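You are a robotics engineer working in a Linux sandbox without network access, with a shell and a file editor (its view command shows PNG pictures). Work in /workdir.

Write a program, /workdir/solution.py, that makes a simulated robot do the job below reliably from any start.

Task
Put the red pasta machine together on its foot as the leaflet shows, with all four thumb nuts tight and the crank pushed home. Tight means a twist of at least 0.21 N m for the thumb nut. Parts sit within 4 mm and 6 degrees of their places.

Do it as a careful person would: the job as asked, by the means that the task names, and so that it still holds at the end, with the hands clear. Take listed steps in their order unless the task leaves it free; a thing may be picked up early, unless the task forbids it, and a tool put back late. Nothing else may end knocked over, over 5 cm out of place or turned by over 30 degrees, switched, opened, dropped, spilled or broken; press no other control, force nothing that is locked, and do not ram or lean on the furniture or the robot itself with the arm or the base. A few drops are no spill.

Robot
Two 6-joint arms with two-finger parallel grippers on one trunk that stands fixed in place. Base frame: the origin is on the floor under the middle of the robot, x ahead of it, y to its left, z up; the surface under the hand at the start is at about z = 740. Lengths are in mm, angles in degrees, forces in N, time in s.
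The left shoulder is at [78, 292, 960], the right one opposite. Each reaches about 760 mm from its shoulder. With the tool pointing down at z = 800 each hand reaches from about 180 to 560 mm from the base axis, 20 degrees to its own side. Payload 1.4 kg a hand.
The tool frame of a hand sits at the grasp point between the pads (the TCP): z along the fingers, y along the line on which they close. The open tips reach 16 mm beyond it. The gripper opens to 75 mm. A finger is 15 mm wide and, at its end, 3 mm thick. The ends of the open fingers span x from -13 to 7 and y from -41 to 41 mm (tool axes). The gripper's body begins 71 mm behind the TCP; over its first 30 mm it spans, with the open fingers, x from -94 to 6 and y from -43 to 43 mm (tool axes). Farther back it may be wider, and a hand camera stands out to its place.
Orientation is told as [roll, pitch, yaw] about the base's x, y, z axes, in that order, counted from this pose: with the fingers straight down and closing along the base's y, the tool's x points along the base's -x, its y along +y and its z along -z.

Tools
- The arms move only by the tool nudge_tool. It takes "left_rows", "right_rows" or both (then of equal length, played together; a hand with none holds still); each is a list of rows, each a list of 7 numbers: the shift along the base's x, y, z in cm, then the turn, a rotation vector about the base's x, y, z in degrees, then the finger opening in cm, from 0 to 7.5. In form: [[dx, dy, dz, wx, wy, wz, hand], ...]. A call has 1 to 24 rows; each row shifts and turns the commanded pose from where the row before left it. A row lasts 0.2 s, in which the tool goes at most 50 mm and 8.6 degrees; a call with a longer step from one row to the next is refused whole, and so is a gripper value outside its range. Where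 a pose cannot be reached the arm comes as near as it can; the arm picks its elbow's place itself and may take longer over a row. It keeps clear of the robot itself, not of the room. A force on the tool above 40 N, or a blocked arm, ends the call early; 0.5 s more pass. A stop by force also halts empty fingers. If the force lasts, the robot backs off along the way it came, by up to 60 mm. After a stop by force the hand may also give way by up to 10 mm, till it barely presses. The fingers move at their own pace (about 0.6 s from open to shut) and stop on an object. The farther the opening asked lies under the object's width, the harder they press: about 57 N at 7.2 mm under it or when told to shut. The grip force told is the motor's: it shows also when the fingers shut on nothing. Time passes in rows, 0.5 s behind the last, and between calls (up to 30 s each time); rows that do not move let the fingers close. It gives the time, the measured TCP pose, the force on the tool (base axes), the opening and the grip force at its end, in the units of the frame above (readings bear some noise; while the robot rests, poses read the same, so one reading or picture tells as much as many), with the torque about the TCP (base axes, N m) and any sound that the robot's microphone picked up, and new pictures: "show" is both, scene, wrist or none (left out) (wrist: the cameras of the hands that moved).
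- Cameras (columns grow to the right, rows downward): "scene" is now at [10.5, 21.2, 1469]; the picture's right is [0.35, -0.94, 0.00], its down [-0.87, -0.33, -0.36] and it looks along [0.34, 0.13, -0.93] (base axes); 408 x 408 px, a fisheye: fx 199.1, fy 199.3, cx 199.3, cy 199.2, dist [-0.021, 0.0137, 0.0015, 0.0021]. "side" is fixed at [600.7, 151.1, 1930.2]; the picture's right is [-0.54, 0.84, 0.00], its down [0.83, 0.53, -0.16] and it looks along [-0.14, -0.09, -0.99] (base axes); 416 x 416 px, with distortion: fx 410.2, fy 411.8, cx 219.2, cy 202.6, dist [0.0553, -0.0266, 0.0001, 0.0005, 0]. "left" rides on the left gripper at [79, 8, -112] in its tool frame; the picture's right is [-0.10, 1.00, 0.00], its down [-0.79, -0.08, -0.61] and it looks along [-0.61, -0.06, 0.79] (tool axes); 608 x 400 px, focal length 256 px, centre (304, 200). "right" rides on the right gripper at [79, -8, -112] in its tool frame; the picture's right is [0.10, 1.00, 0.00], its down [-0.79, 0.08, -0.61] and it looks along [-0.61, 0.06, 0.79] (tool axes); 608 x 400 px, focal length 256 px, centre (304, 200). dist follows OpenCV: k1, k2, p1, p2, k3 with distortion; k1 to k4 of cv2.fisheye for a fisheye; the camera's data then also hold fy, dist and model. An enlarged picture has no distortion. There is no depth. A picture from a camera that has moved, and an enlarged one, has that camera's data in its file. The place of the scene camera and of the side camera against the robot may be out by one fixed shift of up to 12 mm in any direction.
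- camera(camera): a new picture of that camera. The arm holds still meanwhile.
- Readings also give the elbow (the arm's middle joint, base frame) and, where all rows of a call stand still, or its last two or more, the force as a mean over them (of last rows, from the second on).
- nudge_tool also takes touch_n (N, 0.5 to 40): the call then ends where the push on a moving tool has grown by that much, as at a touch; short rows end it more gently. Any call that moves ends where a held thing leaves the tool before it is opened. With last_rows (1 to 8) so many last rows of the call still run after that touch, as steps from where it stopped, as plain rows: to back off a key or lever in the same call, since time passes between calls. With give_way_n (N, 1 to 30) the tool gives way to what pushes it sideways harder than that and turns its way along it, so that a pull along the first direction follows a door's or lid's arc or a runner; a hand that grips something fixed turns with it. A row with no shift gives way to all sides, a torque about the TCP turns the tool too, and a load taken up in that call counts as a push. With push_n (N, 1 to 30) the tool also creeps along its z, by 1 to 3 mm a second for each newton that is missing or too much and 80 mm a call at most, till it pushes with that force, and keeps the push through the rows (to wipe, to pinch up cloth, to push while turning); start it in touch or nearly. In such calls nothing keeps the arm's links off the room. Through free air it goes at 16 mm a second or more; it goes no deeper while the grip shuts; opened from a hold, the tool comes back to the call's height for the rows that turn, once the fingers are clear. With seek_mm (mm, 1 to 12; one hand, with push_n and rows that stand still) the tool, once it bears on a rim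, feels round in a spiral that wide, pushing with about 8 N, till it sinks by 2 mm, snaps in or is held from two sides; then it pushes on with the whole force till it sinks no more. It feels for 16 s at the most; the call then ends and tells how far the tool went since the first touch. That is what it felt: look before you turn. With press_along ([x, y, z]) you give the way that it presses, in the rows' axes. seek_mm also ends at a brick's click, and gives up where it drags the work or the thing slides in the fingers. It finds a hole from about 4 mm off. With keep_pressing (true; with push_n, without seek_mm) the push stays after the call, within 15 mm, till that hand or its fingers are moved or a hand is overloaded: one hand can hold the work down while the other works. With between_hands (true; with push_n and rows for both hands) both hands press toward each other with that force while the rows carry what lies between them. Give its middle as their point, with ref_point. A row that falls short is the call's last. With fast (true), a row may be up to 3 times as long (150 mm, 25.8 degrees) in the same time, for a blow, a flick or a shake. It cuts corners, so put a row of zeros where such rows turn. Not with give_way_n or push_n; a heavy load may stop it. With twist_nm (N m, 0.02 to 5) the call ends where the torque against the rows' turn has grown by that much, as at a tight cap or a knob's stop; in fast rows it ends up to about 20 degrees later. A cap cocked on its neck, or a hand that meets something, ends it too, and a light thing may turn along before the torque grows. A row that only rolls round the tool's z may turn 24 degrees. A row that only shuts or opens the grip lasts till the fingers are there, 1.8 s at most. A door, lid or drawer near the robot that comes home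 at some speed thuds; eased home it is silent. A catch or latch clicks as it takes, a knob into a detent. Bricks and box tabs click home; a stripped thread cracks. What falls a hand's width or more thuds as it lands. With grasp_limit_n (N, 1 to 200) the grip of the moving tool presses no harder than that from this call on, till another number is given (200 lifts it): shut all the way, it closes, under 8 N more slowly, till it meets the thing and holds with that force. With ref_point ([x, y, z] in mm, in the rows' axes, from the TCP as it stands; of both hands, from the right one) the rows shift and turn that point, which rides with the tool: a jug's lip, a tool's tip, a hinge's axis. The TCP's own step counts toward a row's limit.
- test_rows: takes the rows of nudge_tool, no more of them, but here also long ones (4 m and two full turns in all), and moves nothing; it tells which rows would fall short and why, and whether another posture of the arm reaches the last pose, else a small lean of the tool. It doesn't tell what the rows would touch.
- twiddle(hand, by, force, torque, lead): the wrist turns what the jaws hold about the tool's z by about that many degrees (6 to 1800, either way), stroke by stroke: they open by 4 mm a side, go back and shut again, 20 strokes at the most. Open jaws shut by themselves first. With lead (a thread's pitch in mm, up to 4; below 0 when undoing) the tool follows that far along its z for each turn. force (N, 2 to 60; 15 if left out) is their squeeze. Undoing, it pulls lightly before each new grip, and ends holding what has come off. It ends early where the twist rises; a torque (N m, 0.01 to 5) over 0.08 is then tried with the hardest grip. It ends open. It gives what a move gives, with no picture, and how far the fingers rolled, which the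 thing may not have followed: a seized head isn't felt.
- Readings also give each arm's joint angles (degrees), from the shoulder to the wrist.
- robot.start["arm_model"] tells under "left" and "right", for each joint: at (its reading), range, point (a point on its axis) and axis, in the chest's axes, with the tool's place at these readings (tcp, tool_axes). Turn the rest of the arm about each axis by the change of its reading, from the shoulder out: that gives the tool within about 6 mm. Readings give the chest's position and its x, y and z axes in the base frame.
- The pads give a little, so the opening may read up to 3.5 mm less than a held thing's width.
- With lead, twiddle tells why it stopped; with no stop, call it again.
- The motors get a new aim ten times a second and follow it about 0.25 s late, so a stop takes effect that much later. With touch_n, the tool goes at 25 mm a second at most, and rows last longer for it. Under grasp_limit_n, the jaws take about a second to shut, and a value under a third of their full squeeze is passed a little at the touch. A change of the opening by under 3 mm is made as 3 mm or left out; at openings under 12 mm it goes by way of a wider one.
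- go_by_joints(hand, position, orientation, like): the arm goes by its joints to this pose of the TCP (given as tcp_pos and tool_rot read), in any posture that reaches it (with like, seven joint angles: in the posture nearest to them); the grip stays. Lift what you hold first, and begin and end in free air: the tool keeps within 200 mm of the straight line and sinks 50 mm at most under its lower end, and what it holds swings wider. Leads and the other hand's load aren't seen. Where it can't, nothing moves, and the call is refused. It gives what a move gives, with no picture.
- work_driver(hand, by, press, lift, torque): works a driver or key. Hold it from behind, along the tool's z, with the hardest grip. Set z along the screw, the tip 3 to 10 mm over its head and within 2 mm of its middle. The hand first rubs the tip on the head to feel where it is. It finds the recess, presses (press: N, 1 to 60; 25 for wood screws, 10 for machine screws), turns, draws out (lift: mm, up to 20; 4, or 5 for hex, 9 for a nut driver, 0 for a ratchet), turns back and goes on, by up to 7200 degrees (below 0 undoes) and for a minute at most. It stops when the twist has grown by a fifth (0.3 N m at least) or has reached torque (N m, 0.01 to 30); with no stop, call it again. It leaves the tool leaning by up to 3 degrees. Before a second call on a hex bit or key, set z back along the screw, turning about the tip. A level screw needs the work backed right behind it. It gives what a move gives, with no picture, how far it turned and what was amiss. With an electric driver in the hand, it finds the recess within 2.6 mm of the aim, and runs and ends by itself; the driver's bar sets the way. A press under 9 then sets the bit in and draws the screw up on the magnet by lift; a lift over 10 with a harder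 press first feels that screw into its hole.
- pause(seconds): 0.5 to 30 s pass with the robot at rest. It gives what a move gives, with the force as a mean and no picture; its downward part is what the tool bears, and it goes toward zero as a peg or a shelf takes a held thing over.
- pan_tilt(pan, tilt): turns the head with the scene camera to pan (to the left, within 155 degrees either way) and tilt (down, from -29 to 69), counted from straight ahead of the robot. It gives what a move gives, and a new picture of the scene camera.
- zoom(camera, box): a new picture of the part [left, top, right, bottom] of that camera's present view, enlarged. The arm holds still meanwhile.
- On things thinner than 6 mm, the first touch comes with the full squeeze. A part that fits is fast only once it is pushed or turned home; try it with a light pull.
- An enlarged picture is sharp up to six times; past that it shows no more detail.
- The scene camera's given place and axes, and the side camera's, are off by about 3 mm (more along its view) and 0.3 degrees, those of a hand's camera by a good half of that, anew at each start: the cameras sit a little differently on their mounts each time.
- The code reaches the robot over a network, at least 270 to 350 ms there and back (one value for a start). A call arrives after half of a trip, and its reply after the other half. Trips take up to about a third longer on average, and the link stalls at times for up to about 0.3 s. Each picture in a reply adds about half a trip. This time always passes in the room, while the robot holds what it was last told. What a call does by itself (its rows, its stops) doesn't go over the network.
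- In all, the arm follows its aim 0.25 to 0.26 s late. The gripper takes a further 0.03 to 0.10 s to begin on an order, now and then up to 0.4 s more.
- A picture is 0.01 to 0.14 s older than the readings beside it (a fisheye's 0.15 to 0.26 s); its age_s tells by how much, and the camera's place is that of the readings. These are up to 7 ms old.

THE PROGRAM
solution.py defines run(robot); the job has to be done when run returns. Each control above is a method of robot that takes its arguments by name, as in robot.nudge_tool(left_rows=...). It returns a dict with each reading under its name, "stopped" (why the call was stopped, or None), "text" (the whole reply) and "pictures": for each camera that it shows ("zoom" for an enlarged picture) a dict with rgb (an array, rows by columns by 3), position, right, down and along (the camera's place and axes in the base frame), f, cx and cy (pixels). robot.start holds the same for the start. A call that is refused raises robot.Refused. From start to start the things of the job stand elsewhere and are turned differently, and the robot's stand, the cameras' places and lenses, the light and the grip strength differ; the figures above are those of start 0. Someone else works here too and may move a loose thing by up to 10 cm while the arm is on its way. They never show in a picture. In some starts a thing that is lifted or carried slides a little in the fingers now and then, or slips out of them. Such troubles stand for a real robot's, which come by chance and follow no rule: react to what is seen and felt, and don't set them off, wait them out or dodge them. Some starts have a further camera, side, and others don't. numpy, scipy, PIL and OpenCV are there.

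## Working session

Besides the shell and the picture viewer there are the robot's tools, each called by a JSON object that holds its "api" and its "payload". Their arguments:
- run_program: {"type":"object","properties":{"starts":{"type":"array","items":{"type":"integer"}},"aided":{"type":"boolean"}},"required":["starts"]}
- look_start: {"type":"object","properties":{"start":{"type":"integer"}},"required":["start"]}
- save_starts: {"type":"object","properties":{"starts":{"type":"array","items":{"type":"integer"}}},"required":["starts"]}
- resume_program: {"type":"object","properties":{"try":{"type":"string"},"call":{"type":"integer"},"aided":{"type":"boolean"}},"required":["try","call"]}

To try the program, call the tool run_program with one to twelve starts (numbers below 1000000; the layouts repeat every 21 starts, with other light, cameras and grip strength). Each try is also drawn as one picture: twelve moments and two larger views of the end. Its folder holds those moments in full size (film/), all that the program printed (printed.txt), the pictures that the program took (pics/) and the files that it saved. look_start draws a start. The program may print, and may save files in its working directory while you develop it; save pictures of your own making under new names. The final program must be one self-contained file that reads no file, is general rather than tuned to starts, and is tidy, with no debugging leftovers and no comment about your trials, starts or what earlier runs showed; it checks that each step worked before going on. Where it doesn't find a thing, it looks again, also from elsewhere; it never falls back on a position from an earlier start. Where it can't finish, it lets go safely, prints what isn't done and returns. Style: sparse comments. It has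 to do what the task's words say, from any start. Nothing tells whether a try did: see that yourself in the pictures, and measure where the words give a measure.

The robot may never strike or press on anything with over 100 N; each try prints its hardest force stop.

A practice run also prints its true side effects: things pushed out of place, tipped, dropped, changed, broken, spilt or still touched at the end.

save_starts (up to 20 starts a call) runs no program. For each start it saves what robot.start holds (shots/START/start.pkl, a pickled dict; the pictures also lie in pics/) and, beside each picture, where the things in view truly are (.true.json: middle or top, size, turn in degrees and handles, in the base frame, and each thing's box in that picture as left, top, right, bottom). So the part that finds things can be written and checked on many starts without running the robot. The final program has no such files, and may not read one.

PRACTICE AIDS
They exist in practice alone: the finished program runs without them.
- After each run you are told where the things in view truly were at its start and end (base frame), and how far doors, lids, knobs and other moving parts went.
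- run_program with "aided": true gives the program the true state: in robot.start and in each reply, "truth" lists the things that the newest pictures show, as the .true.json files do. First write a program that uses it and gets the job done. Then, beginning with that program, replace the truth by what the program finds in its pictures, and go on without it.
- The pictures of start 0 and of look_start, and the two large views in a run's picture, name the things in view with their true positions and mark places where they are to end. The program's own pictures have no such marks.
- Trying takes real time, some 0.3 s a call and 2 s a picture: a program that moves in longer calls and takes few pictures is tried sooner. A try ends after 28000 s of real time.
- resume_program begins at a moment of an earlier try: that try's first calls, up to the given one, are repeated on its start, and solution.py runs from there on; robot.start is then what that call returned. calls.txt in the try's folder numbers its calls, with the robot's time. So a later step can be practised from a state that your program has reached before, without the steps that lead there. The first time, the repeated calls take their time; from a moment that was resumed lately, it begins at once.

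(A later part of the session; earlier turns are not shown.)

```bash
cd /workdir; sed -n 215,571p src/g_plan.py
```

```text
            tool = arm.tool(q)
            back = unit((arm.tool(PARK)[:3, 3] - tool[:3, 3]) * (1, 1, 0))
            options = [arm.joints(shifted(tool, up * UP + pull * back)) for up, pull in ((45, 0), (100, 15), (160, 70))]
            options += [q - (0, a, 0, 0, 0, 0) for a in (7, 18)] + [np.r_[q[0], PARK[1:k], q[k:]] for k in (4, 6)]
            nodes += [option for option in options if slack(option) > 2]
        nodes = np.array(nodes + [PARK])
        ends = arm.tool(nodes[:2])[:, :3, 3]
        rooms = self.arm_clearance(arm, nodes[:2], widths, held, 28, load)
        costs = norm((nodes[:, None] - nodes) * (8, 8, 7, 6, 5, 5), axis=2) / 40 + 3
        checked = set()
        while True:
            before, way = dijkstra(costs, indices=1, return_predecessors=True)[1], [0]
            while way[-1] != 1:
                way.append(before[way[-1]])
            fresh = {tuple(sorted(edge)) for edge in zip(way, way[1:])} - checked
            if not fresh:
                return nodes[way[1:]]
            for a, b in fresh:
                path = np.array(arm.sweep(nodes[a], nodes[b], 14))
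                away = norm(arm.tool(path)[:, None, :3, 3] - ends, axis=2)
                wanted = np.maximum(rooms + 0.25 * away, np.minimum(rooms + away - 20, 8)).min(1).clip(None, 30) - 2
                lack = wanted - self.arm_clearance(arm, path, widths, held, 28, load)
                costs[a, b] = costs[b, a] = costs[a, b] + 3 * lack.max().clip(0)
            checked |= fresh

    def strain(self, arm, tools, away, elbow=30, least=2.5):
        """Postures for tool poses, and how awkward they are there and a way off; inf out of reach."""
        q, off = arm.joints(tools), arm.joints(raised(tools, away))
        spare = np.minimum(slack(q), slack(off) + 1)
        with np.errstate(invalid='ignore'):
            cost = ((14 - spare).clip(0) / 3 + (50 - q[..., 2]).clip(0) / 10 + (np.abs(q[..., 4] - 90) / 50) ** 4
                    + (np.degrees(np.arccos(-tools[..., 2, 2].clip(-1, 1))) / 36) ** 2)
            return q, np.where((spare > least) & (np.abs(q[..., 4] - 90) < 76) & (q[..., 2] > elbow), cost, np.inf)

    def unseen(self, thing, point, tools):
        """For each tool pose, whether something hides a point of a part from the hand's camera."""
        return depth_along(self.bench.bodies([thing]), point, unit(carried(tools, LENS[None])[:, 0] - point)) < 150

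    def picks(self, arm, thing, place, grasps, among):
        """The cost of each of these grasps on a part at a place, and how far the fingers may stand off it."""
        tools, widths = place @ grasps.tools[among], grasps.spans[among]
        q, cost = self.strain(arm, tools, HOVER * way_out(tools))
        gaps, i = np.zeros(len(among)), np.flatnonzero(np.isfinite(cost))
        if len(i):
            room = self.arm_clearance(arm, q[i], [widths[i], widths[i] + 6], [thing], 6)
            cost[i] += np.where(room > 0.5, 5 / room.clip(0.5), np.inf)
            i = i[room > 0.5]
            gaps[i] = 3
        if len(i):
            tips = finger_centres(tools[i], np.minimum(widths[i] + 18, 75))
            wide = self.clearance(tips, np.tile(FINGER_BALLS[:, 3], 2), [thing], 3, False) > 2.5
            gaps[i[wide]], cost[i[~wide]] = 9, cost[i[~wide]] + 2
            cost[i] += 5 * self.unseen(thing, apply(place, thing.shape.middle), raised(tools[i], 20 * UP))
            cost[i] += ((40 - q[i, 2]).clip(0) / 6) ** 2
        if len(i) and grasps.tools is not grasps.grips:
            swung = carried(tools[i] @ np.linalg.inv(grasps.grips[among[i]]), thing.shape.at[::len(thing.shape.at) // 40])
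            cost[i] += 6 * (self.clearance(swung, 0, [thing], 3, False) < 2)
        return cost + grasps.costs[among], gaps

    def drops(self, arm, thing, grips, widths, costs, targets, limit=np.inf, leeway=0.0, enough=1):
        """The cost of each pair of a grip and a target; room for the hand is checked till enough cheap ones are found."""
        places, away = np.array([t.place for t in targets]), np.array([t.way * t.entry for t in targets])
        tools = places[None] @ grips[:, None]
        q, cost = self.strain(arm, tools, away, 46 - 8 * leeway, 5.5 - 1.5 * leeway)
        postures = [q]
        if targets[0].final:
            cost = cost + (6 * (tools[..., 2, :3] @ GAZE + 0.5).clip(0)) ** 2
        if targets[0].turned:
            cost = cost + stroke_costs(q[..., 5], np.isfinite(cost))
        if targets[0].onward is not None:
            q, more = self.strain(arm, raised(tools, np.array([t.onward for t in targets])), HOVER * UP, 35, 4 - leeway)
            postures, cost = postures + [q], cost + more / 4
        cost = (cost + costs[:, None] + [t.cost for t in targets]).ravel()
        order, total = np.argsort(cost)[:8000], np.full(len(cost), np.inf)
        for start in range(0, len(order), 200):
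            i = order[start:start + 200]
            i = i[cost[i] + 0.8 < min(limit, np.sort(total)[:enough][-1])]
            if not len(i):
                break
            width = widths[i // len(targets)]
            room = leeway + np.min([self.arm_clearance(arm, q.reshape(-1, 6)[i], [width, width + 5], [thing], 6) for q in postures], 0)
            total[i] = cost[i] + np.where(room > 0.3, 5 / room.clip(0.3), np.inf)
        return np.where(total < limit, total, np.inf).reshape(len(grips), -1)

    def best_target(self, arm, targets, leeway=2.0):
        """The best of the targets for the part in a hand, if it can reach any."""
        if not targets:
            return None
        costs = self.drops(arm, arm.held, inv(arm.in_hand)[None], np.array([arm.width + 2]), np.zeros(1), targets, leeway=leeway)
        return targets[np.argmin(costs)] if np.isfinite(costs).any() else None

    def pickable(self, thing, grasps, place):
        """Per arm, the grasps that it can take on a part at a place: indices, costs and finger gaps."""
        among, options = np.flatnonzero((place @ grasps.tools)[:, 2, 2] < -0.1), {}
        for arm in self.arms:
            cost, gaps = self.picks(arm, thing, place, grasps, among)
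            cost += thing.shunned(arm, grasps.tools[among])
            i = np.argsort(cost)[:np.isfinite(cost).sum()]
            if len(i):
                options[arm] = among[i], cost[i], gaps[i]
        return options

    def hardship(self, thing, place):
        """How hard a part at a place will be to pinch once the machine stands."""
        self.bench.fixtures['machine'] = Thing('machine', self.bench.foot.place)
        options = self.pickable(thing, self.grasps(thing.kind), place)
        del self.bench.fixtures['machine']
        return min((costs[0] for _, costs, _ in options.values()), default=np.inf)

    def best_move(self, thing, grasps, options, targets, most=2000):
        best = None
        for arm, (among, costs, gaps) in options.items():
            i = np.flatnonzero(~(grasps.rough[among] & targets[0].final))[:most]
            if len(i):
                total = self.drops(arm, thing, grasps.grips[among[i]], grasps.widths[among[i]], costs[i], targets,
                                   best.cost if best else np.inf)
                g, t = np.unravel_index(np.argmin(total), total.shape)
                if np.isfinite(total[g, t]):
                    best = Move(arm, grasps, among[i[g]], gaps[i[g]], targets[t], total[g, t])
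        return best

    def spots(self, thing, rests, count=140):
        """Free places on the table's near part to set a part down at."""
        shape, yaws = thing.shape, range(0, 360, 30)
        turned = np.array([self.bench.rested(shape, rz(a) @ r, np.zeros(3)) for r in rests for a in yaws])
        grid = np.mgrid[280:500:25, -500:501:25, :1].reshape(3, -1).T
        places = np.concatenate([raised(turned, at) for at in grid[self.bench.on_table(grid, 35)]])
        points = carried(places, shape.at[::len(shape.at) // 40])
        room = np.where(self.bench.on_table(points, 15).all(1), self.clearance(points, 0, [thing], 45, False), 0)
        room[(self.bench.floor(points) > TABLE_Z).any(1)] = 0
        room = np.minimum(room, self.bench.foot.shape.distance(apply(inv(self.bench.foot.place), points)).min(1) / 1.6)
        places, room = places[room > 14], room[room > 14]
        chosen = np.argsort(-room - 35 * RANDOM.random(len(room)))
        return [Target(places[i], 60 / room[i]) for i in chosen[:count * 4]]

    def finishing_costs(self, thing, goals, spots):
        """What it would cost to take a part from each spot to its goal, going by reach alone at the spot."""
        grasps, places = self.grasps(thing.kind), np.array([s.place for s in spots])
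        best = np.full(len(spots), np.inf)
        for arm in self.arms:
            among = np.flatnonzero(~grasps.rough)
            costs = self.drops(arm, thing, grasps.tools[among], grasps.widths[among], grasps.costs[among], goals, 30, 0, 1000).min(1)
            i = np.argsort(costs)[:min(np.isfinite(costs).sum(), 150)]
            if len(i):
                tools = places[:, None] @ grasps.tools[among[i]]
                low = carried(tools.reshape(-1, 4, 4), LOWEST)[..., 2].min(1).reshape(tools.shape[:2]) < TABLE_Z + 0.7
                best = np.minimum(best, (self.strain(arm, tools, HOVER * UP)[1] + costs[i] + np.where(low, np.inf, 0)).min(1))
        return best

    def waystations(self, thing, goals):
        """Spots to set a part down at, each with what it would still cost from there."""
        nearest = nearest_rest(thing)
        spots = self.spots(thing, [RESTS[thing.kind][0]] + [nearest] * (nearest is not RESTS[thing.kind][0]))
        left = self.finishing_costs(thing, goals, spots) if spots else np.array([])
        good = np.array([s.place for s, cost in zip(spots, left) if np.isfinite(cost)])
        for spot, cost in zip(spots, left):
            if np.isinf(cost):
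                apart = (3 - np.einsum('nij,ij->n', good[:, :3, :3], spot.place[:3, :3])
                         + norm(good[:, :3, 3] - spot.place[:3, 3], axis=1) / 150).min() if len(good) else 0
                cost = 25 + 3 * apart
            spot.cost += cost
        return spots

    def stroke(self, nut):
        """The arm and the tool poses of the longest stroke that turns a nut clockwise on its stud."""
        best = (0, None, None)
        for arm, tilt in itertools.product(self.arms, range(-54, 55, 9)):
            turns = [rz(a) @ ry(tilt) @ DOWN for a in range(0, -720, -6)]
            tools = np.array([pose(turn, apply(nut.place, (0, 0, 12)) - turn @ PINCH) for turn in turns])
            q, cost = self.strain(arm, tools, -10 * UP, 40, 8)
            free = np.isfinite(cost)
            if free.any():
                free[free] = self.arm_clearance(arm, q[free], [28, 48], [nut], 6) > 0.5
            first = 0
            for i in np.flatnonzero(free):
                first = first if i and free[i - 1] and np.abs(q[i] - q[i - 1]).max() < 25 else i
                start = max(first, i - 32)
                worth = (i - start) / (1 + cost[start:i + 1].mean() / 12)
                best = max(best, (worth, arm, tools[start:i + 1]), key=lambda b: b[0])
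        if not best[0]:
            raise Trouble('the nut cannot be turned')
        return best[1:]

    def pushing_grip(self, crank, seat):
        """The arm and the grip on the crank's hub with which it is best pushed in."""
        grasps, push, best = self.grasps('crank'), np.r_[seat[:3, 1], 0, 0, 0], (np.inf, None, None)
        among = np.flatnonzero(norm(carried(grasps.tools, PINCH[None])[:, 0, ::2], axis=1) < 4)
        for arm in self.arms:
            costs = self.picks(arm, crank, seat, grasps, among)[0] / 3 + crank.shunned(arm, grasps.tools[among])
            for i in np.flatnonzero(np.isfinite(costs)):
                q = arm.joints(seat @ grasps.tools[among[i]])
                cost = costs[i] + 100 * np.abs(torques(arm.side, q, seat[:3, 3], push)[3:]).max() + (16 - slack(q)).clip(0)
                best = min(best, (cost, arm, grasps.tools[among[i]]), key=lambda b: b[0])
        if best[1] is None:
            raise Trouble('the crank cannot be pushed')
        return best[1:]

    def plan(self, thing, goals, aside=False):
        """The next move for a part: to its goal or, where that is out of reach or awkward, to a better place."""
        grasps = self.grasps(thing.kind)
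        options = self.pickable(thing, grasps, thing.place)
        direct = None if aside else self.best_move(thing, grasps, options, goals)
        if direct and direct.cost < 13 + 6 * (thing.moves + (thing.kind == 'crank')):
            return direct
        moves, tiers = [direct], [(grasps, options)]
        if min((costs[0] for _, costs, _ in options.values()), default=np.inf) > 14 and thing.kind not in ROUND:
            grasps = grasps.slanted(thing.shape, lambda tools: self.within_reach(thing.place @ tools))
            tiers.append((grasps, self.pickable(thing, grasps, thing.place)))
        spots = any(options for _, options in tiers) and self.waystations(thing, goals)
        moves += [self.best_move(thing, grasps, options, spots, 120) for grasps, options in tiers if spots]
        return min(filter(None, moves), key=lambda move: move.cost + move.target.final * (3 - 6 * thing.moves), default=None)

    def within_reach(self, tools):
        low = carried(tools.reshape(-1, 4, 4), LOWEST)[..., 2].min(1).reshape(tools.shape[:-2]) < TABLE_Z
        return ~low & np.any([np.isfinite(self.strain(arm, tools, HOVER * UP)[1]) for arm in self.arms], 0)

    def drag(self, thing):
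        """The cost of sliding a part to where it can be pinched, and the first push on the way there."""
        place, queue, visited = thing.place, [(0.0, 0.0, np.zeros(3), None, False)], []
        while queue and len(visited) < 24:
            _, cost, shift, first, there = queue.pop(int(np.argmin([entry[0] for entry in queue])))
            if there:
                return cost, first
            if any(norm(shift - other) < 14 for other in visited):
                continue
            visited.append(shift)
            thing.place = shifted(place, shift)
            hardship = self.hardship(thing, thing.place) if first else np.inf
            if np.isfinite(hardship):
                queue.append((0.4 * (cost + 1.5 * hardship) - 6, cost + 1.5 * hardship, shift, first, True))
            for push in [p for a in range(0, 360, 15) for p in self.pushes(thing, rz(a) @ X, self.arms)] if hardship > 12 else []:
                (x, y, _), total = thing.middle() + push.shift, cost + push.cost + 3
                behind, beside, _ = apply(inv(self.bench.foot.place), (x, y, 0))
                remote = max(np.hypot(x - 60, abs(y) - 300) - 590, 0) / 4 + max(190 - abs(beside), 0) / 4 * (behind > 0)
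                queue.append((0.4 * total + remote, total, shift + push.shift, first or push, False))
            thing.place = place
        return min([(cost, first) for _, cost, _, first, there in queue if there], key=lambda r: r[0], default=(np.inf, None))

    def pushes(self, thing, way, arms, like=None):
        """The best pushes of a part along a way, one for each arm and length; a given tool pose is best kept."""
        points, heading = apply(thing.place, thing.shape.at), rz(np.degrees(np.arctan2(way[1], way[0])))
        track = points[::len(points) // 60] + PUSH_LENGTHS[:, None, None] * way
        lane = np.where(self.bench.on_table(track, 20).all(1), self.clearance(track, 0, [thing], 25, False), -np.inf)
        lengths, found = PUSH_LENGTHS[np.cumprod(lane > min(3, lane[0] - 1)) > 0], []
        points, normals = points[np.abs((points - thing.middle()) @ heading[:, 1]) < 2], PUSH_NORMALS @ heading.T
        tools = raised(pose(heading) @ PUSH_TOOLS, points[np.argmin(normals @ points.T, 1)])
        costs = PUSH_COSTS if like is None else PUSH_COSTS + 5 * norm(tools[:, :3, :3] - like[:3, :3], axis=(1, 2))
        for arm in arms if len(lengths) > 1 else []:
            i, worst, room = np.arange(len(tools)), np.zeros(len(tools)), np.full(len(tools), 8.0)
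            for far, spare in zip(lengths, lane):
                q, strain = self.strain(arm, raised(tools[i], far * way - 5 * (not far) * normals[i]), 38 * UP, 25, 2)
                worst[i] = np.maximum(worst[i], strain)
                chosen = np.argsort((costs + worst + 50 / room ** 2)[i])[:min(np.isfinite(strain).sum(), 150 if far else 1200)]
                i, q = i[chosen], q[chosen]
                if len(i):
                    room[i] = np.minimum(room[i], 2 + self.arm_clearance(arm, q, [PUSH_WIDTHS[i]], [thing] * bool(far), 6))
                    i = i[room[i] > 1]
                if not len(i):
                    break
                if far:
                    total = (costs * (0.6 + far / 100) + worst + 50 / room ** 2)[i] + 20 / max(spare, 2)
                    total += 5 * self.unseen(thing, thing.middle(), raised(tools[i], 25 * UP))
                    k = i[np.argmin(total)]
                    found.append(Push(total.min(), arm, tools[k], normals[k], PUSH_WIDTHS[k], far * way))
        return found


def push_poses():
    """Tool poses that touch the origin to push it along x: with the back of the shut fingers, or with both as a fork."""
    backs = [(ry(-12) @ rz(-90 * s) @ DOWN, (x, s * np.interp(-z, -FINGER[:, 0], FINGER[:, 3]), z), 0, cost)
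             for s in BOTH for x, z, cost in ((1.5, 12, 12), (-1, 9, 5), (-4, 4, 2), (-7, -2, 0))]
    forks = [(rz(180) @ DOWN, (FINGER_EDGE, 0, 8), 14, 1), (ry(-42) @ DOWN, (-13, 0, 8), 14, 1),
             (ry(-90) @ DOWN, (-1, 0, 16), 14, 3), (rx(180) @ ry(-90) @ DOWN, (1, 0, 16), 14, 3)]
    rows = []
    for (square, contact, width, cost), slope, yaw in itertools.product(
            backs + forks, (14, 17, 20, 23, 26, 30, *range(35, 100, 7)), (0, -13, 13)):
        for swing in range(-24, 25, 8) if width else range(-63, 64, 9):
            face = rz(yaw) @ ry(90 - slope)
            turn, skew = face @ rx(swing) @ square, abs(yaw) / 5 + (swing / 12) ** 2 * bool(width)
            rows.append((pose(turn, -turn @ contact), face[:, 0], width,
                         cost + skew + (max(36 - slope, 0) / 7) ** 2 + max(slope - 70, 0) / 7))
    return map(np.array, zip(*rows))


PUSH_TOOLS, PUSH_NORMALS, PUSH_WIDTHS, PUSH_COSTS = push_poses()
PUSH_LENGTHS = np.array([0, 15, 30, 50, 70, 95, 120.0])
RANDOM = np.random.default_rng(1)
# The corners of the hand that can be lowest.
LOWEST = np.array([(6, 0, 16), (-6, 0, 16), (-25, 0, -5), (-65, 0, -38), (-100, 0, -62), (110, 0, -105)], float)


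# ---------------------------------------------------------------- the leaflet's steps

# Per part: how far from its seat it meets narrow places, with how much it feels along x and y at each,
# and how closely it has to be aimed at the first.
GATES = {'dial frame': ({STUD_TOP: (1, 1)}, (1.2, 1.2, 1, 2, 2, 1.5)), 'crank frame': ({STUD_TOP: (1, 1)}, (1.2, 1.2, 1, 2, 2, 1.5)),
         'chute': ({62: (0.4, 1), 4: (1, 0.4)}, (2, 1.0, 1, 2.5, 3, 1.2)),
         'scraper': ({22: (1, 0.4), 12: (0.5, 1)}, (1.1, 1.2, 1, 0.7, 4, 0.5)),
         'bearing': ({10: (1, 1)}, (1.0, 1.0, 1, 2.5, 2.5, 1.5)),
         'roller': ({18: (1, 0.6), 6.4: (0.4, 1)}, (1.3, 1.0, 1, 1.5, 8, 0.8)),
         'yoke': ({41.5: (1, 1)}, (1.2, 1.2, 1, 2, 2, 1.5)), 'nut': ({9.5: (1, 1)}, (0.8, 0.8, 1, 2.5, 2.5, 20)),
         'hopper': ({9: (1, 1)}, (1.3, 1.3, 1, 1.5, 3, 0.9)), 'crank': ({21.4: (1, 1)}, (1.2, 1, 1.2, 2, 10, 2))}


ROUND = {'nut': Z, 'roller': Y, 'crank': Y}


def misfit(thing, seat):
    """How far a part is from its seat; 1 is as far as may be. Studs and pins leave it little room sideways."""
    turn = rotvec(inv(seat) @ thing.place) * (1 - ROUND.get(thing.kind, 0))
    off = thing.middle() - apply(seat, thing.shape.middle)
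    sideways = 5.5 if thing.kind in (*FRAMES, 'yoke', 'hopper') else 3.4
    return max(norm(off[:2]) / sideways, off[2] / (9.5 if thing.kind == 'nut' else 4.3), -off[2] / 6, norm(turn) / 5)


def lead_ins(kind):
    """Ways into a close fit, told at its gate: the pose to land in, then stages of pose, sideways wrench and rows.

    Held askew, the part dips a corner in, and is pushed along till the walls line it up."""
    def dipped(turn, corner, at):
        return pose(turn, at - turn @ corner)

    ways = []
    for a, b in itertools.product(BOTH, BOTH) if kind == 'bearing' else ():
        first = dipped(ry(4.5 * a) @ rx(-6.5 * b), (11.5 * a, 7 * b, 0), (9.9 * a, 5.4 * b, -1.3))
        push = np.array([2.4 * a, 2.4 * b, 0, 0, 0, 0])
        ways.append((first, [(shifted(first, (2 * a, 2 * b, -2.5)), push, 9), (pose(EYE, -5 * UP), push / 2, 5)]))
    for a in BOTH if kind == 'scraper' else ():
        first, push = dipped(ry(22 * a), (2 * a, 0, 0), (0, 0, -0.5)), np.array([2.0 * a, 0, 0, 0, 0, 0])
        ways.append((first, [(shifted(first, (1.5 * a, 0, -3)), push, 7), (pose(EYE, (0.5 * a, 0, -5)), push / 2, 8)]))
    return ways


def goals_for(kind, seat):
    """The poses in which a part sits right, or from which it drops or swings into its seat."""
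    entry = max(GATES[kind][0]) + 14
    if kind == 'crank':
        turned = {a: seat @ pose(ry(a)) for a in range(-110, 111, 10)}
        return [Target(place, abs(a) / 14, entry, -seat[:3, 1], place,
                       onward=apply(turned[np.clip(a, -30, 30)], HANDLE) - apply(place, HANDLE)) for a, place in turned.items()]
    turns = [rz(a) for a in range(0, 360, 15 if kind == 'nut' else PERIOD.get(kind, 360))]
    if kind == 'roller':
        turns = [turn @ ry(a) for turn in turns for a in range(-60, 61, 12)]
    drops = {'chute': (0, 2, 4, 6), 'roller': (0, 6, 12)}.get(kind, (0,))
    return [Target(seat @ pose(turn, drop * UP), drop / 3, entry - drop, UP, seat @ pose(turn), kind == 'nut')
            for turn in turns for drop in drops]


STEPS = [[('dial frame', (0, STUD_Y, 0), 0), ('crank frame', (0, -STUD_Y, 0), 180)],
         [('chute', (0, 0, 0), 0)],
         [('scraper', (a * ROLLER_X, 0, 40), 0) for a in (1, -1)],
         [('bearing', (a * ROLLER_X, b * STUD_Y, 52), 0) for a in (1, -1) for b in BOTH],
         [('roller', (a * ROLLER_X, 0, 68.1), 0) for a in (1, -1)],
         [('yoke', (0, b * STUD_Y, FRAME_TOP), 0) for b in BOTH],
         [('nut', (a * STUD_X, b * STUD_Y, YOKE_TOP), 0) for a in (1, -1) for b in BOTH],
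         [('hopper', (0, 0, YOKE_TOP - 8.2), 0)],
         [('crank', (0, -110, 30), 0)]]
```

```bash
cd /workdir; rm -rf src_025; cp -r src src_025
```

```text
(no output)
```

{"api": "run_program", "payload": {"starts": [39,31,42,26]}}

```text
start 39: the program ran to its end; ended at 515 s after 311 calls; force stops 0; side effects: none; picture: runs/025_start39/film.png
truly, at the start (base frame, mm): dial side frame middle [568.0, 171.0, 771.0], turned -166.0 degrees; crank side frame middle [737.0, -163.0, 771.0], turned 92.0 degrees; dough chute middle [371.0, 50.0, 758.0], turned -107.0 degrees; scraper middle [736.0, 0.0, 747.0], turned -76.0 degrees; steel roller middle [341.0, -262.0, 760.0], turned -87.0 degrees; yoke middle [505.0, 164.0, 760.0], turned -8.0 degrees; scraper middle [513.0, -274.0, 754.0], turned -165.0 degrees; steel roller middle [394.0, -259.0, 760.0], turned -87.0 degrees; yoke middle [410.0, 447.0, 760.0], turned 157.0 degrees; brass bearing middle [489.0, 348.0, 755.0], turned -64.0 degrees; brass bearing middle [555.0, 494.0, 755.0], turned -111.0 degrees; brass bearing middle [318.0, 179.0, 755.0], turned 79.0 degrees; brass bearing middle [525.0, 262.0, 755.0], turned -148.0 degrees; hopper middle [411.0, 252.0, 758.0], turned -79.0 degrees; crank middle [438.0, -442.0, 750.0], turned -60.0 degrees; thumb nut middle [631.0, -152.0, 748.0], turned 24.0 degrees
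truly, at the end (base frame, mm): dial side frame middle [514.0, 94.0, 819.0], turned -90.0 degrees; crank side frame middle [514.0, -94.0, 819.0], turned -90.0 degrees; dough chute middle [515.0, 0.0, 806.0], turned -90.0 degrees; scraper middle [736.0, 0.0, 747.0], turned -76.0 degrees; steel roller middle [341.0, -262.0, 760.0], turned -87.0 degrees; yoke middle [505.0, 164.0, 760.0], turned -8.0 degrees; scraper middle [528.0, 1.0, 835.0], turned -90.0 degrees; steel roller middle [394.0, -259.0, 760.0], turned -87.0 degrees; yoke middle [410.0, 447.0, 760.0], turned 157.0 degrees; brass bearing middle [489.0, 348.0, 755.0], turned -64.0 degrees; brass bearing middle [555.0, 494.0, 755.0], turned -111.0 degrees; brass bearing middle [318.0, 179.0, 755.0], turned 79.0 degrees; brass bearing middle [525.0, 262.0, 755.0], turned -148.0 degrees; hopper middle [411.0, 252.0, 758.0], turned -79.0 degrees; crank middle [438.0, -442.0, 750.0], turned -60.0 degrees; thumb nut middle [631.0, -152.0, 748.0], turned 24.0 degrees
<run_path>.Trouble: no scraper can be reached
left 15 calls 311 sim 511 real 1053 cpu 118

start 31: the program ran to its end; ended at 2484 s after 1072 calls; force stops 0; side effects: none; picture: runs/025_start31/film.png
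truly, at the start (base frame, mm): dial side frame middle [536.0, 135.0, 771.0], turned -94.0 degrees; crank side frame middle [596.0, -511.0, 771.0], turned -120.0 degrees; dough chute middle [674.0, -149.0, 758.0], turned 123.0 degrees; scraper middle [544.0, -274.0, 747.0], turned 110.0 degrees; steel roller middle [335.0, -300.0, 760.0], turned -90.0 degrees; yoke middle [559.0, 199.0, 760.0], turned -99.0 degrees; scraper middle [342.0, -132.0, 747.0], turned -137.0 degrees; steel roller middle [388.0, -300.0, 760.0], turned -90.0 degrees; yoke middle [343.0, 321.0, 760.0], turned 104.0 degrees; brass bearing middle [482.0, 477.0, 755.0], turned 116.0 degrees; brass bearing middle [603.0, 271.0, 755.0], turned 99.0 degrees; brass bearing middle [479.0, 317.0, 755.0], turned 126.0 degrees; brass bearing middle [525.0, 284.0, 755.0], turned 61.0 degrees; hopper middle [370.0, 166.0, 758.0], turned -55.0 degrees; crank middle [470.0, -496.0, 750.0], turned -84.0 degrees; thumb nut middle [613.0, -259.0, 748.0], turned 86.0 degrees
truly, at the end (base frame, mm): dial side frame middle [514.0, 43.0, 819.0], turned -89.0 degrees; crank side frame middle [514.0, -144.0, 819.0], turned -90.0 degrees; dough chute middle [515.0, -50.0, 806.0], turned -90.0 degrees; scraper middle [501.0, -50.0, 835.0], turned -90.0 degrees; steel roller middle [502.0, -50.0, 856.0], turned 90.0 degrees; yoke middle [514.0, 36.0, 870.0], turned -90.0 degrees; scraper middle [528.0, -49.0, 835.0], turned -90.0 degrees; steel roller middle [528.0, -52.0, 856.0], turned 90.0 degrees; yoke middle [514.0, -138.0, 870.0], turned 90.0 degrees; brass bearing middle [501.0, 36.0, 855.0], turned 90.0 degrees; brass bearing middle [527.0, 37.0, 855.0], turned 90.0 degrees; brass bearing middle [528.0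, -138.0, 855.0], turned 90.0 degrees; brass bearing middle [501.0, -138.0, 855.0], turned 90.0 degrees; hopper middle [515.0, -50.0, 892.0], turned -90.0 degrees; crank middle [514.0, -182.0, 787.0], turned -90.0 degrees; thumb nut middle [472.0, -137.0, 890.0], turned 9.0 degrees
left 0 calls 1072 sim 2484 real 4709 cpu 422

start 42: the program ran to its end; ended at 2634 s after 1129 calls; force stops 1, the hardest at 40 N; side effects: none; picture: runs/025_start42/film.png
truly, at the start (base frame, mm): dial side frame middle [530.0, 374.0, 771.0], turned 106.0 degrees; crank side frame middle [599.0, -124.0, 771.0], turned -90.0 degrees; dough chute middle [318.0, 35.0, 758.0], turned 91.0 degrees; scraper middle [477.0, -108.0, 755.0], turned 89.0 degrees; steel roller middle [350.0, -161.0, 760.0], turned -91.0 degrees; yoke middle [501.0, 477.0, 760.0], turned 2.0 degrees; scraper middle [628.0, -379.0, 747.0], turned -163.0 degrees; steel roller middle [403.0, -162.0, 760.0], turned -91.0 degrees; yoke middle [295.0, 255.0, 760.0], turned -1.0 degrees; brass bearing middle [573.0, 527.0, 755.0], turned -40.0 degrees; brass bearing middle [434.0, 491.0, 755.0], turned -103.0 degrees; brass bearing middle [325.0, 382.0, 755.0], turned 50.0 degrees; brass bearing middle [508.0, 282.0, 755.0], turned -43.0 degrees; hopper middle [387.0, 239.0, 758.0], turned -110.0 degrees; crank middle [406.0, -336.0, 750.0], turned -108.0 degrees; thumb nut middle [632.0, 75.0, 748.0], turned -105.0 degrees
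truly, at the end (base frame, mm): dial side frame middle [514.0, 193.0, 819.0], turned -90.0 degrees; crank side frame middle [514.0, 8.0, 819.0], turned -90.0 degrees; dough chute middle [516.0, 99.0, 806.0], turned -90.0 degrees; scraper middle [528.0, 101.0, 835.0], turned 90.0 degrees; steel roller middle [527.0, 100.0, 856.0], turned -90.0 degrees; yoke middle [514.0, 13.0, 870.0], turned -91.0 degrees; scraper middle [501.0, 101.0, 835.0], turned -90.0 degrees; steel roller middle [501.0, 102.0, 856.0], turned -90.0 degrees; yoke middle [514.0, 186.0, 870.0], turned -90.0 degrees; brass bearing middle [527.0, 14.0, 855.0], turned -90.0 degrees; brass bearing middle [527.0, 188.0, 855.0], turned -90.0 degrees; brass bearing middle [501.0, 14.0, 855.0], turned 90.0 degrees; brass bearing middle [501.0, 188.0, 855.0], turned 90.0 degrees; hopper middle [514.0, 100.0, 892.0], turned -90.0 degrees; crank middle [514.0, -30.0, 787.0], turned -90.0 degrees; thumb nut middle [558.0, 13.0, 890.0], turned -154.0 degrees
left 0 calls 1129 sim 2634 real 4978 cpu 180

start 26: the program ran to its end; ended at 1082 s after 355 calls; force stops 0; side effects: none; picture: runs/025_start26/film.png
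truly, at the start (base frame, mm): dial side frame middle [720.0, -44.0, 771.0], turned -121.0 degrees; crank side frame middle [542.0, -498.0, 771.0], turned 4.0 degrees; dough chute middle [350.0, -2.0, 758.0], turned 14.0 degrees; scraper middle [746.0, -166.0, 747.0], turned -48.0 degrees; steel roller middle [305.0, -204.0, 752.0], turned -94.0 degrees; yoke middle [520.0, 216.0, 760.0], turned -25.0 degrees; scraper middle [537.0, -195.0, 754.0], turned 159.0 degrees; steel roller middle [411.0, -232.0, 760.0], turned -96.0 degrees; yoke middle [337.0, 187.0, 760.0], turned 173.0 degrees; brass bearing middle [503.0, 500.0, 755.0], turned 14.0 degrees; brass bearing middle [585.0, 117.0, 755.0], turned -174.0 degrees; brass bearing middle [578.0, 321.0, 755.0], turned 129.0 degrees; brass bearing middle [431.0, 326.0, 755.0], turned -100.0 degrees; hopper middle [417.0, 199.0, 758.0], turned 79.0 degrees; crank middle [452.0, -425.0, 750.0], turned -103.0 degrees; thumb nut middle [695.0, -318.0, 748.0], turned -46.0 degrees
truly, at the end (base frame, mm): dial side frame middle [515.0, 94.0, 819.0], turned -90.0 degrees; crank side frame middle [514.0, -94.0, 819.0], turned -90.0 degrees; dough chute middle [514.0, -1.0, 806.0], turned -90.0 degrees; scraper middle [757.0, -159.0, 742.0], turned -51.0 degrees; steel roller middle [305.0, -204.0, 752.0], turned -94.0 degrees; yoke middle [520.0, 216.0, 760.0], turned -25.0 degrees; scraper middle [529.0, -1.0, 835.0], turned -90.0 degrees; steel roller middle [411.0, -232.0, 760.0], turned -96.0 degrees; yoke middle [337.0, 187.0, 760.0], turned 173.0 degrees; brass bearing middle [503.0, 500.0, 755.0], turned 14.0 degrees; brass bearing middle [585.0, 117.0, 755.0], turned -174.0 degrees; brass bearing middle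 [578.0, 321.0, 755.0], turned 129.0 degrees; brass bearing middle [431.0, 326.0, 755.0], turned -100.0 degrees; hopper middle [417.0, 199.0, 758.0], turned 79.0 degrees; crank middle [452.0, -425.0, 750.0], turned -103.0 degrees; thumb nut middle [695.0, -318.0, 748.0], turned -46.0 degrees
<run_path>.Trouble: no scraper can be reached
left 15 calls 355 sim 1078 real 3114 cpu 1497
```

```bash
cd /workdir; cat ov.sh; ./ov.sh 025_start26 | sed -E 's/ cost.*//' | head -60; ls shots | head -50 | tr '\n' ' '
```

```text
#!/bin/bash
grep -E "^ *[0-9]+ +[0-9]+ +(==|TROUBLE|FINI|DONE|REFUSED|found|forgot|TEXT)|Error" /workdir/runs/$1/log.txt | grep -v "torque grew\|stops so far\|found \[\]" | sed -E 's/array//g; s/ +/ /g; s/\[ /[/g; s/ \]/]/g; s/([0-9])\.[0-9]*/\1/g; s/ slant \[-?0 -?0 -?0\]//; s/ pinch.*//; s/ rough 0//; s/ gap 9//; s/; the commanded pose.*//' | cut -c1-130
 11 11 == scraper right from [741 -161 747] to [330 -475 740]
 30 64 TROUBLE missed the scraper
 30 64 == scraper right from [743 -163 746] to [330 -475 740]
 33 70 TROUBLE out of reach
 33 70 == scraper right from [754 -160 749] to [330 -475 740]
 35 74 TROUBLE the scraper is not as it seemed
 45 82 == dial frame left from [715 -39 770] to [480 419 740]
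 72 176 == dial frame left from [481 427 771] to [508 91 788]
 96 254 == crank frame right from [535 -492 770] to [310 -478 740]
 116 297 == crank frame right from [302 -475 771] to [508 -82 788]
 141 347 == chute left from [345 2 757] to [508 4 794]
 170 408 == scraper right from [532 -190 753] to [522 4 828]
 198 465 TROUBLE no scraper can be reached
 198 465 TROUBLE no scraper can be reached
 198 465 TROUBLE no scraper can be reached
 211 511 TROUBLE no scraper can be reached
 220 546 TROUBLE no scraper can be reached
 229 582 TROUBLE no scraper can be reached
 238 617 TROUBLE no scraper can be reached
 247 653 TROUBLE no scraper can be reached
 256 688 TROUBLE no scraper can be reached
 265 723 TROUBLE no scraper can be reached
 274 759 TROUBLE no scraper can be reached
 283 794 TROUBLE no scraper can be reached
 292 830 TROUBLE no scraper can be reached
 301 865 TROUBLE no scraper can be reached
 310 900 TROUBLE no scraper can be reached
 319 936 TROUBLE no scraper can be reached
 328 971 TROUBLE no scraper can be reached
 337 1007 TROUBLE no scraper can be reached
 346 1042 TROUBLE no scraper can be reached
 355 1078 TROUBLE no scraper can be reached
0 1 10 11 12 13 14 15 16 17 18 19 2 20 21 22 23 24 25 26 27 28 29 3 30 31 32 33 34 35 36 37 38 39 4 5 6 7 8 9 
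```

View /workdir/runs/025_start26/film.png

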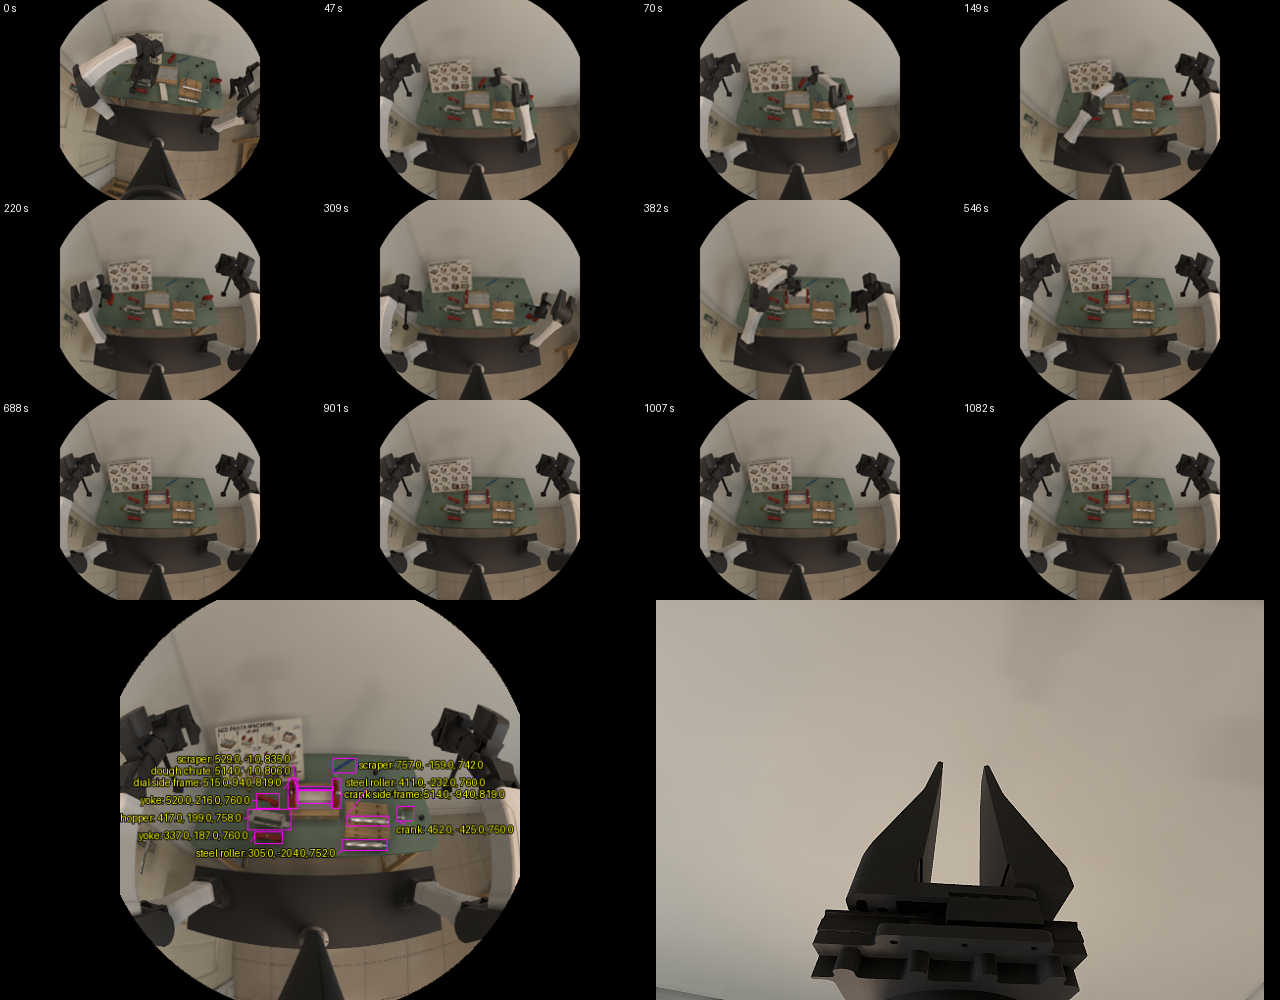

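```bash
cd /workdir; cat lg.sh; ./lg.sh 025_start26 10 46 | cut -c1-220 | head -70; ls runs/025_start26/n | head -40 | tr '\n' ' '
```

```text
#!/bin/bash
# lg.sh run from to [pattern]
awk -v a=$2 -v b=$3 '$1 ~ /^[0-9]+$/ && $1>=a && $1<=b' /workdir/runs/$1/log.txt | grep -E "${4:-.}" | sed -E 's/array//g; s/ +/ /g; s/\[ /[/g; s/ \]/]/g' | cut -c1-170
 11 11 frames [(4839, 209, -85), (3081, 129, 95), (4934, 217, -85), (3802, 138, 95)]
 11 11 frames [(3850, 222, -31), (2559, 134, 149), (3868, 217, -31), (3102, 144, 149)]
 11 11 CHECKPOINT 19
 11 11 == scraper right from [741.14 -161.83 747.5] to [330. -475. 740.] cost 25.2 final 0 rough 1 gap 9 lean 36 18 slant [-29. -0. 20.] pinch [0. 66.93 14.85] [1. 0. 0.]
 11 11 cpu 8.5
 12 27 travel right 13 rows; miss [0.01 -0.19 0.37 -0.51 0.3 -0.34] [1.11 -0.62 -0.49] bias [0.03 -0.07 -0.34 -0.07 0.12 -0.19]
 13 27 fingers [0.3 2.11 0.04 -0.38 -0.36 -0.51] q 0.67 n 1150
 14 27 anchor [12.06 10.19 9.31 3.42 -2.87 -0.37] q 0.78 n 1992
 14 27 cpu 3.2
 15 36 travel right 13 rows; miss [0.04 0.53 -0.18 0.02 0.07 0.2] [0.45 0.51 -2.59] bias [0.02 -0.2 -0.29 -0.07 0.12 -0.24]
 16 36 anchor [2.13 1. 4.53 0.58 -0.08 -0.1] q 0.79 n 2624
 17 42 travel right 20 rows; miss [0.05 -0.19 0. -0.15 0.18 -0.67] [0.38 -0.28 1.26] bias [0. -0.16 -0.29 -0.04 0.07 -0.08]
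 18 42 anchor [-0.65 1.6 3.45 -0.16 0.65 -0.25] q 0.75 n 2216
 19 47 travel right 15 rows; miss [0.01 0.11 -0.25 -1.05 -0.02 0.] [4.45 1.19 3.] bias [-0. -0.18 -0.23 0.23 0.08 -0.08]
 20 47 spot [(([1.79, -2.19, -0.94, -0.87, -0.63, -0.53]), 'agree 0.98 q 0.84 shown 1.00')]
 22 50 spot [(([-0.19, -0.43, -0.64, -0.39, 0.77, 0.03]), 'agree 0.95 q 0.85 shown 1.00')]
 22 50 at 14 miss in tool [0.33 -1.92 0.53 -0.56 -0.11 0.22]
 24 54 pulse [0. 0.43 0. 1.23 -0.44 0.] got [-0.16 0.7 -1.51 1.07 -0.21 0.01]
 25 56 pulse [0. 0.39 0. 1.38 -0.81 -0.16] got [0. 0.79 -3.33 2.67 -0.14 -0.09]
 25 56 at 0 miss in tool [-6.73 15.01 -6.01 -0.84 0.04 0.16]
 26 58 dipped from 14.601240278443129 to [8.66 -1.11 6.29 0.27 -0.07 -0.02]
 27 60 dipped from 6.297990842651529 to [11.9 -0.56 11.78 0.43 -0.91 -0.03]
 28 61 width 0.0 of 4
 30 64 TROUBLE missed the scraper
 30 64 CHECKPOINT 19
 30 64 == scraper right from [743.07 -163.61 746.47] to [330. -475. 740.] cost 29.4 final 0 rough 1 gap 9 lean 39 27 slant [-29. -0. -0.] pinch [0. 67.36 14.67] [1. 0. 0.
 30 64 cpu 1.7
 31 67 reset moved [0.01 -0.04 0.23 -0.06 0.08 0.01]
 32 70 travel right 6 rows; miss [0.5 -0.03 -0.68 -1.32 0.24 2.82] [7.56 8.26 8.75] bias [-0.13 -0.35 0.19 0.1 -0.03 -0.35]
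 33 70 spot [(([10.69, 2.13, 2.81, -4.03, 4.97, -3.17]), 'agree 0.73 q 0.68 shown 0.73')]
 33 70 TROUBLE out of reach
 33 70 CHECKPOINT 19
 33 70 == scraper right from [754.44 -160.97 749.22] to [330. -475. 740.] cost 26.4 final 0 rough 1 gap 9 lean 53 45 slant [-29. -0. 20.] pinch [0. 22.12 14.12] [1. 0. 0.
 33 70 cpu 1.7
 34 74 travel right 5 rows; miss [-0.2 -0.12 0.98 0.31 -0.17 -0.16] [-4.5 -3.18 -6.35] bias [-0.08 -0.32 -0.05 0.02 0.02 -0.31]
 35 74 spot [(([2.62, 6.17, -10.78, -21.35, 26.17, -1.82]), 'agree 0.92 q 0.78 shown 0.79')]
 35 74 TROUBLE the scraper is not as it seemed
 35 74 CHECKPOINT 19
 36 80 travel right 20 rows; miss [0.07 0.15 -0.7 0.17 0.3 -0.2] [0.05 -0.6 3.92] bias [-0.1 -0.36 0.12 -0.02 -0.06 -0.26]
 45 82 == dial frame left from [715.63 -39.08 770.94] to [480. 419. 740.] cost 21.9 final 0 rough 1 gap 9 lean 54 54 slant [-0. -0. 40.] pinch [-30. 0. 47.] [0. 1. 0.]
 45 82 cpu 37.5
 46 120 travel left 13 rows; miss [0.12 0.01 -0.2 0.03 0.1 0.36] [0.25 -0.96 0.81] bias [-0.06 -0.13 -0.21 -0.1 -0.15 0.04]
0013_fingers.jpg 0013_fingers.pk 0014_anchor.jpg 0014_anchor.pk 0016_anchor.jpg 0016_anchor.pk 0018_anchor.jpg 0018_anchor.pk 0020_spot.jpg 0020_spot.pk 0022_spot.jpg 0022_spot.pk 0033_spot.jpg 0033_spot.pk 0035_spot.jpg 0035_spot.pk 0045_review.jpg 0047_fingers.jpg 0047_fingers.pk 0048_anchor.jpg 0048_anchor.pk 0050_anchor.jpg 0050_anchor.pk 0052_anchor.jpg 0052_anchor.pk 0055_spot.jpg 0055_spot.pk 0057_spot.jpg 0057_spot.pk 0065_load.jpg 0065_load.pk 0068_load.jpg 0068_load.pk 0072_spot.jpg 0072_spot.pk 0075_spot.jpg 0075_spot.pk 0077_spot.jpg 0077_spot.pk 0081_load.jpg 
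```

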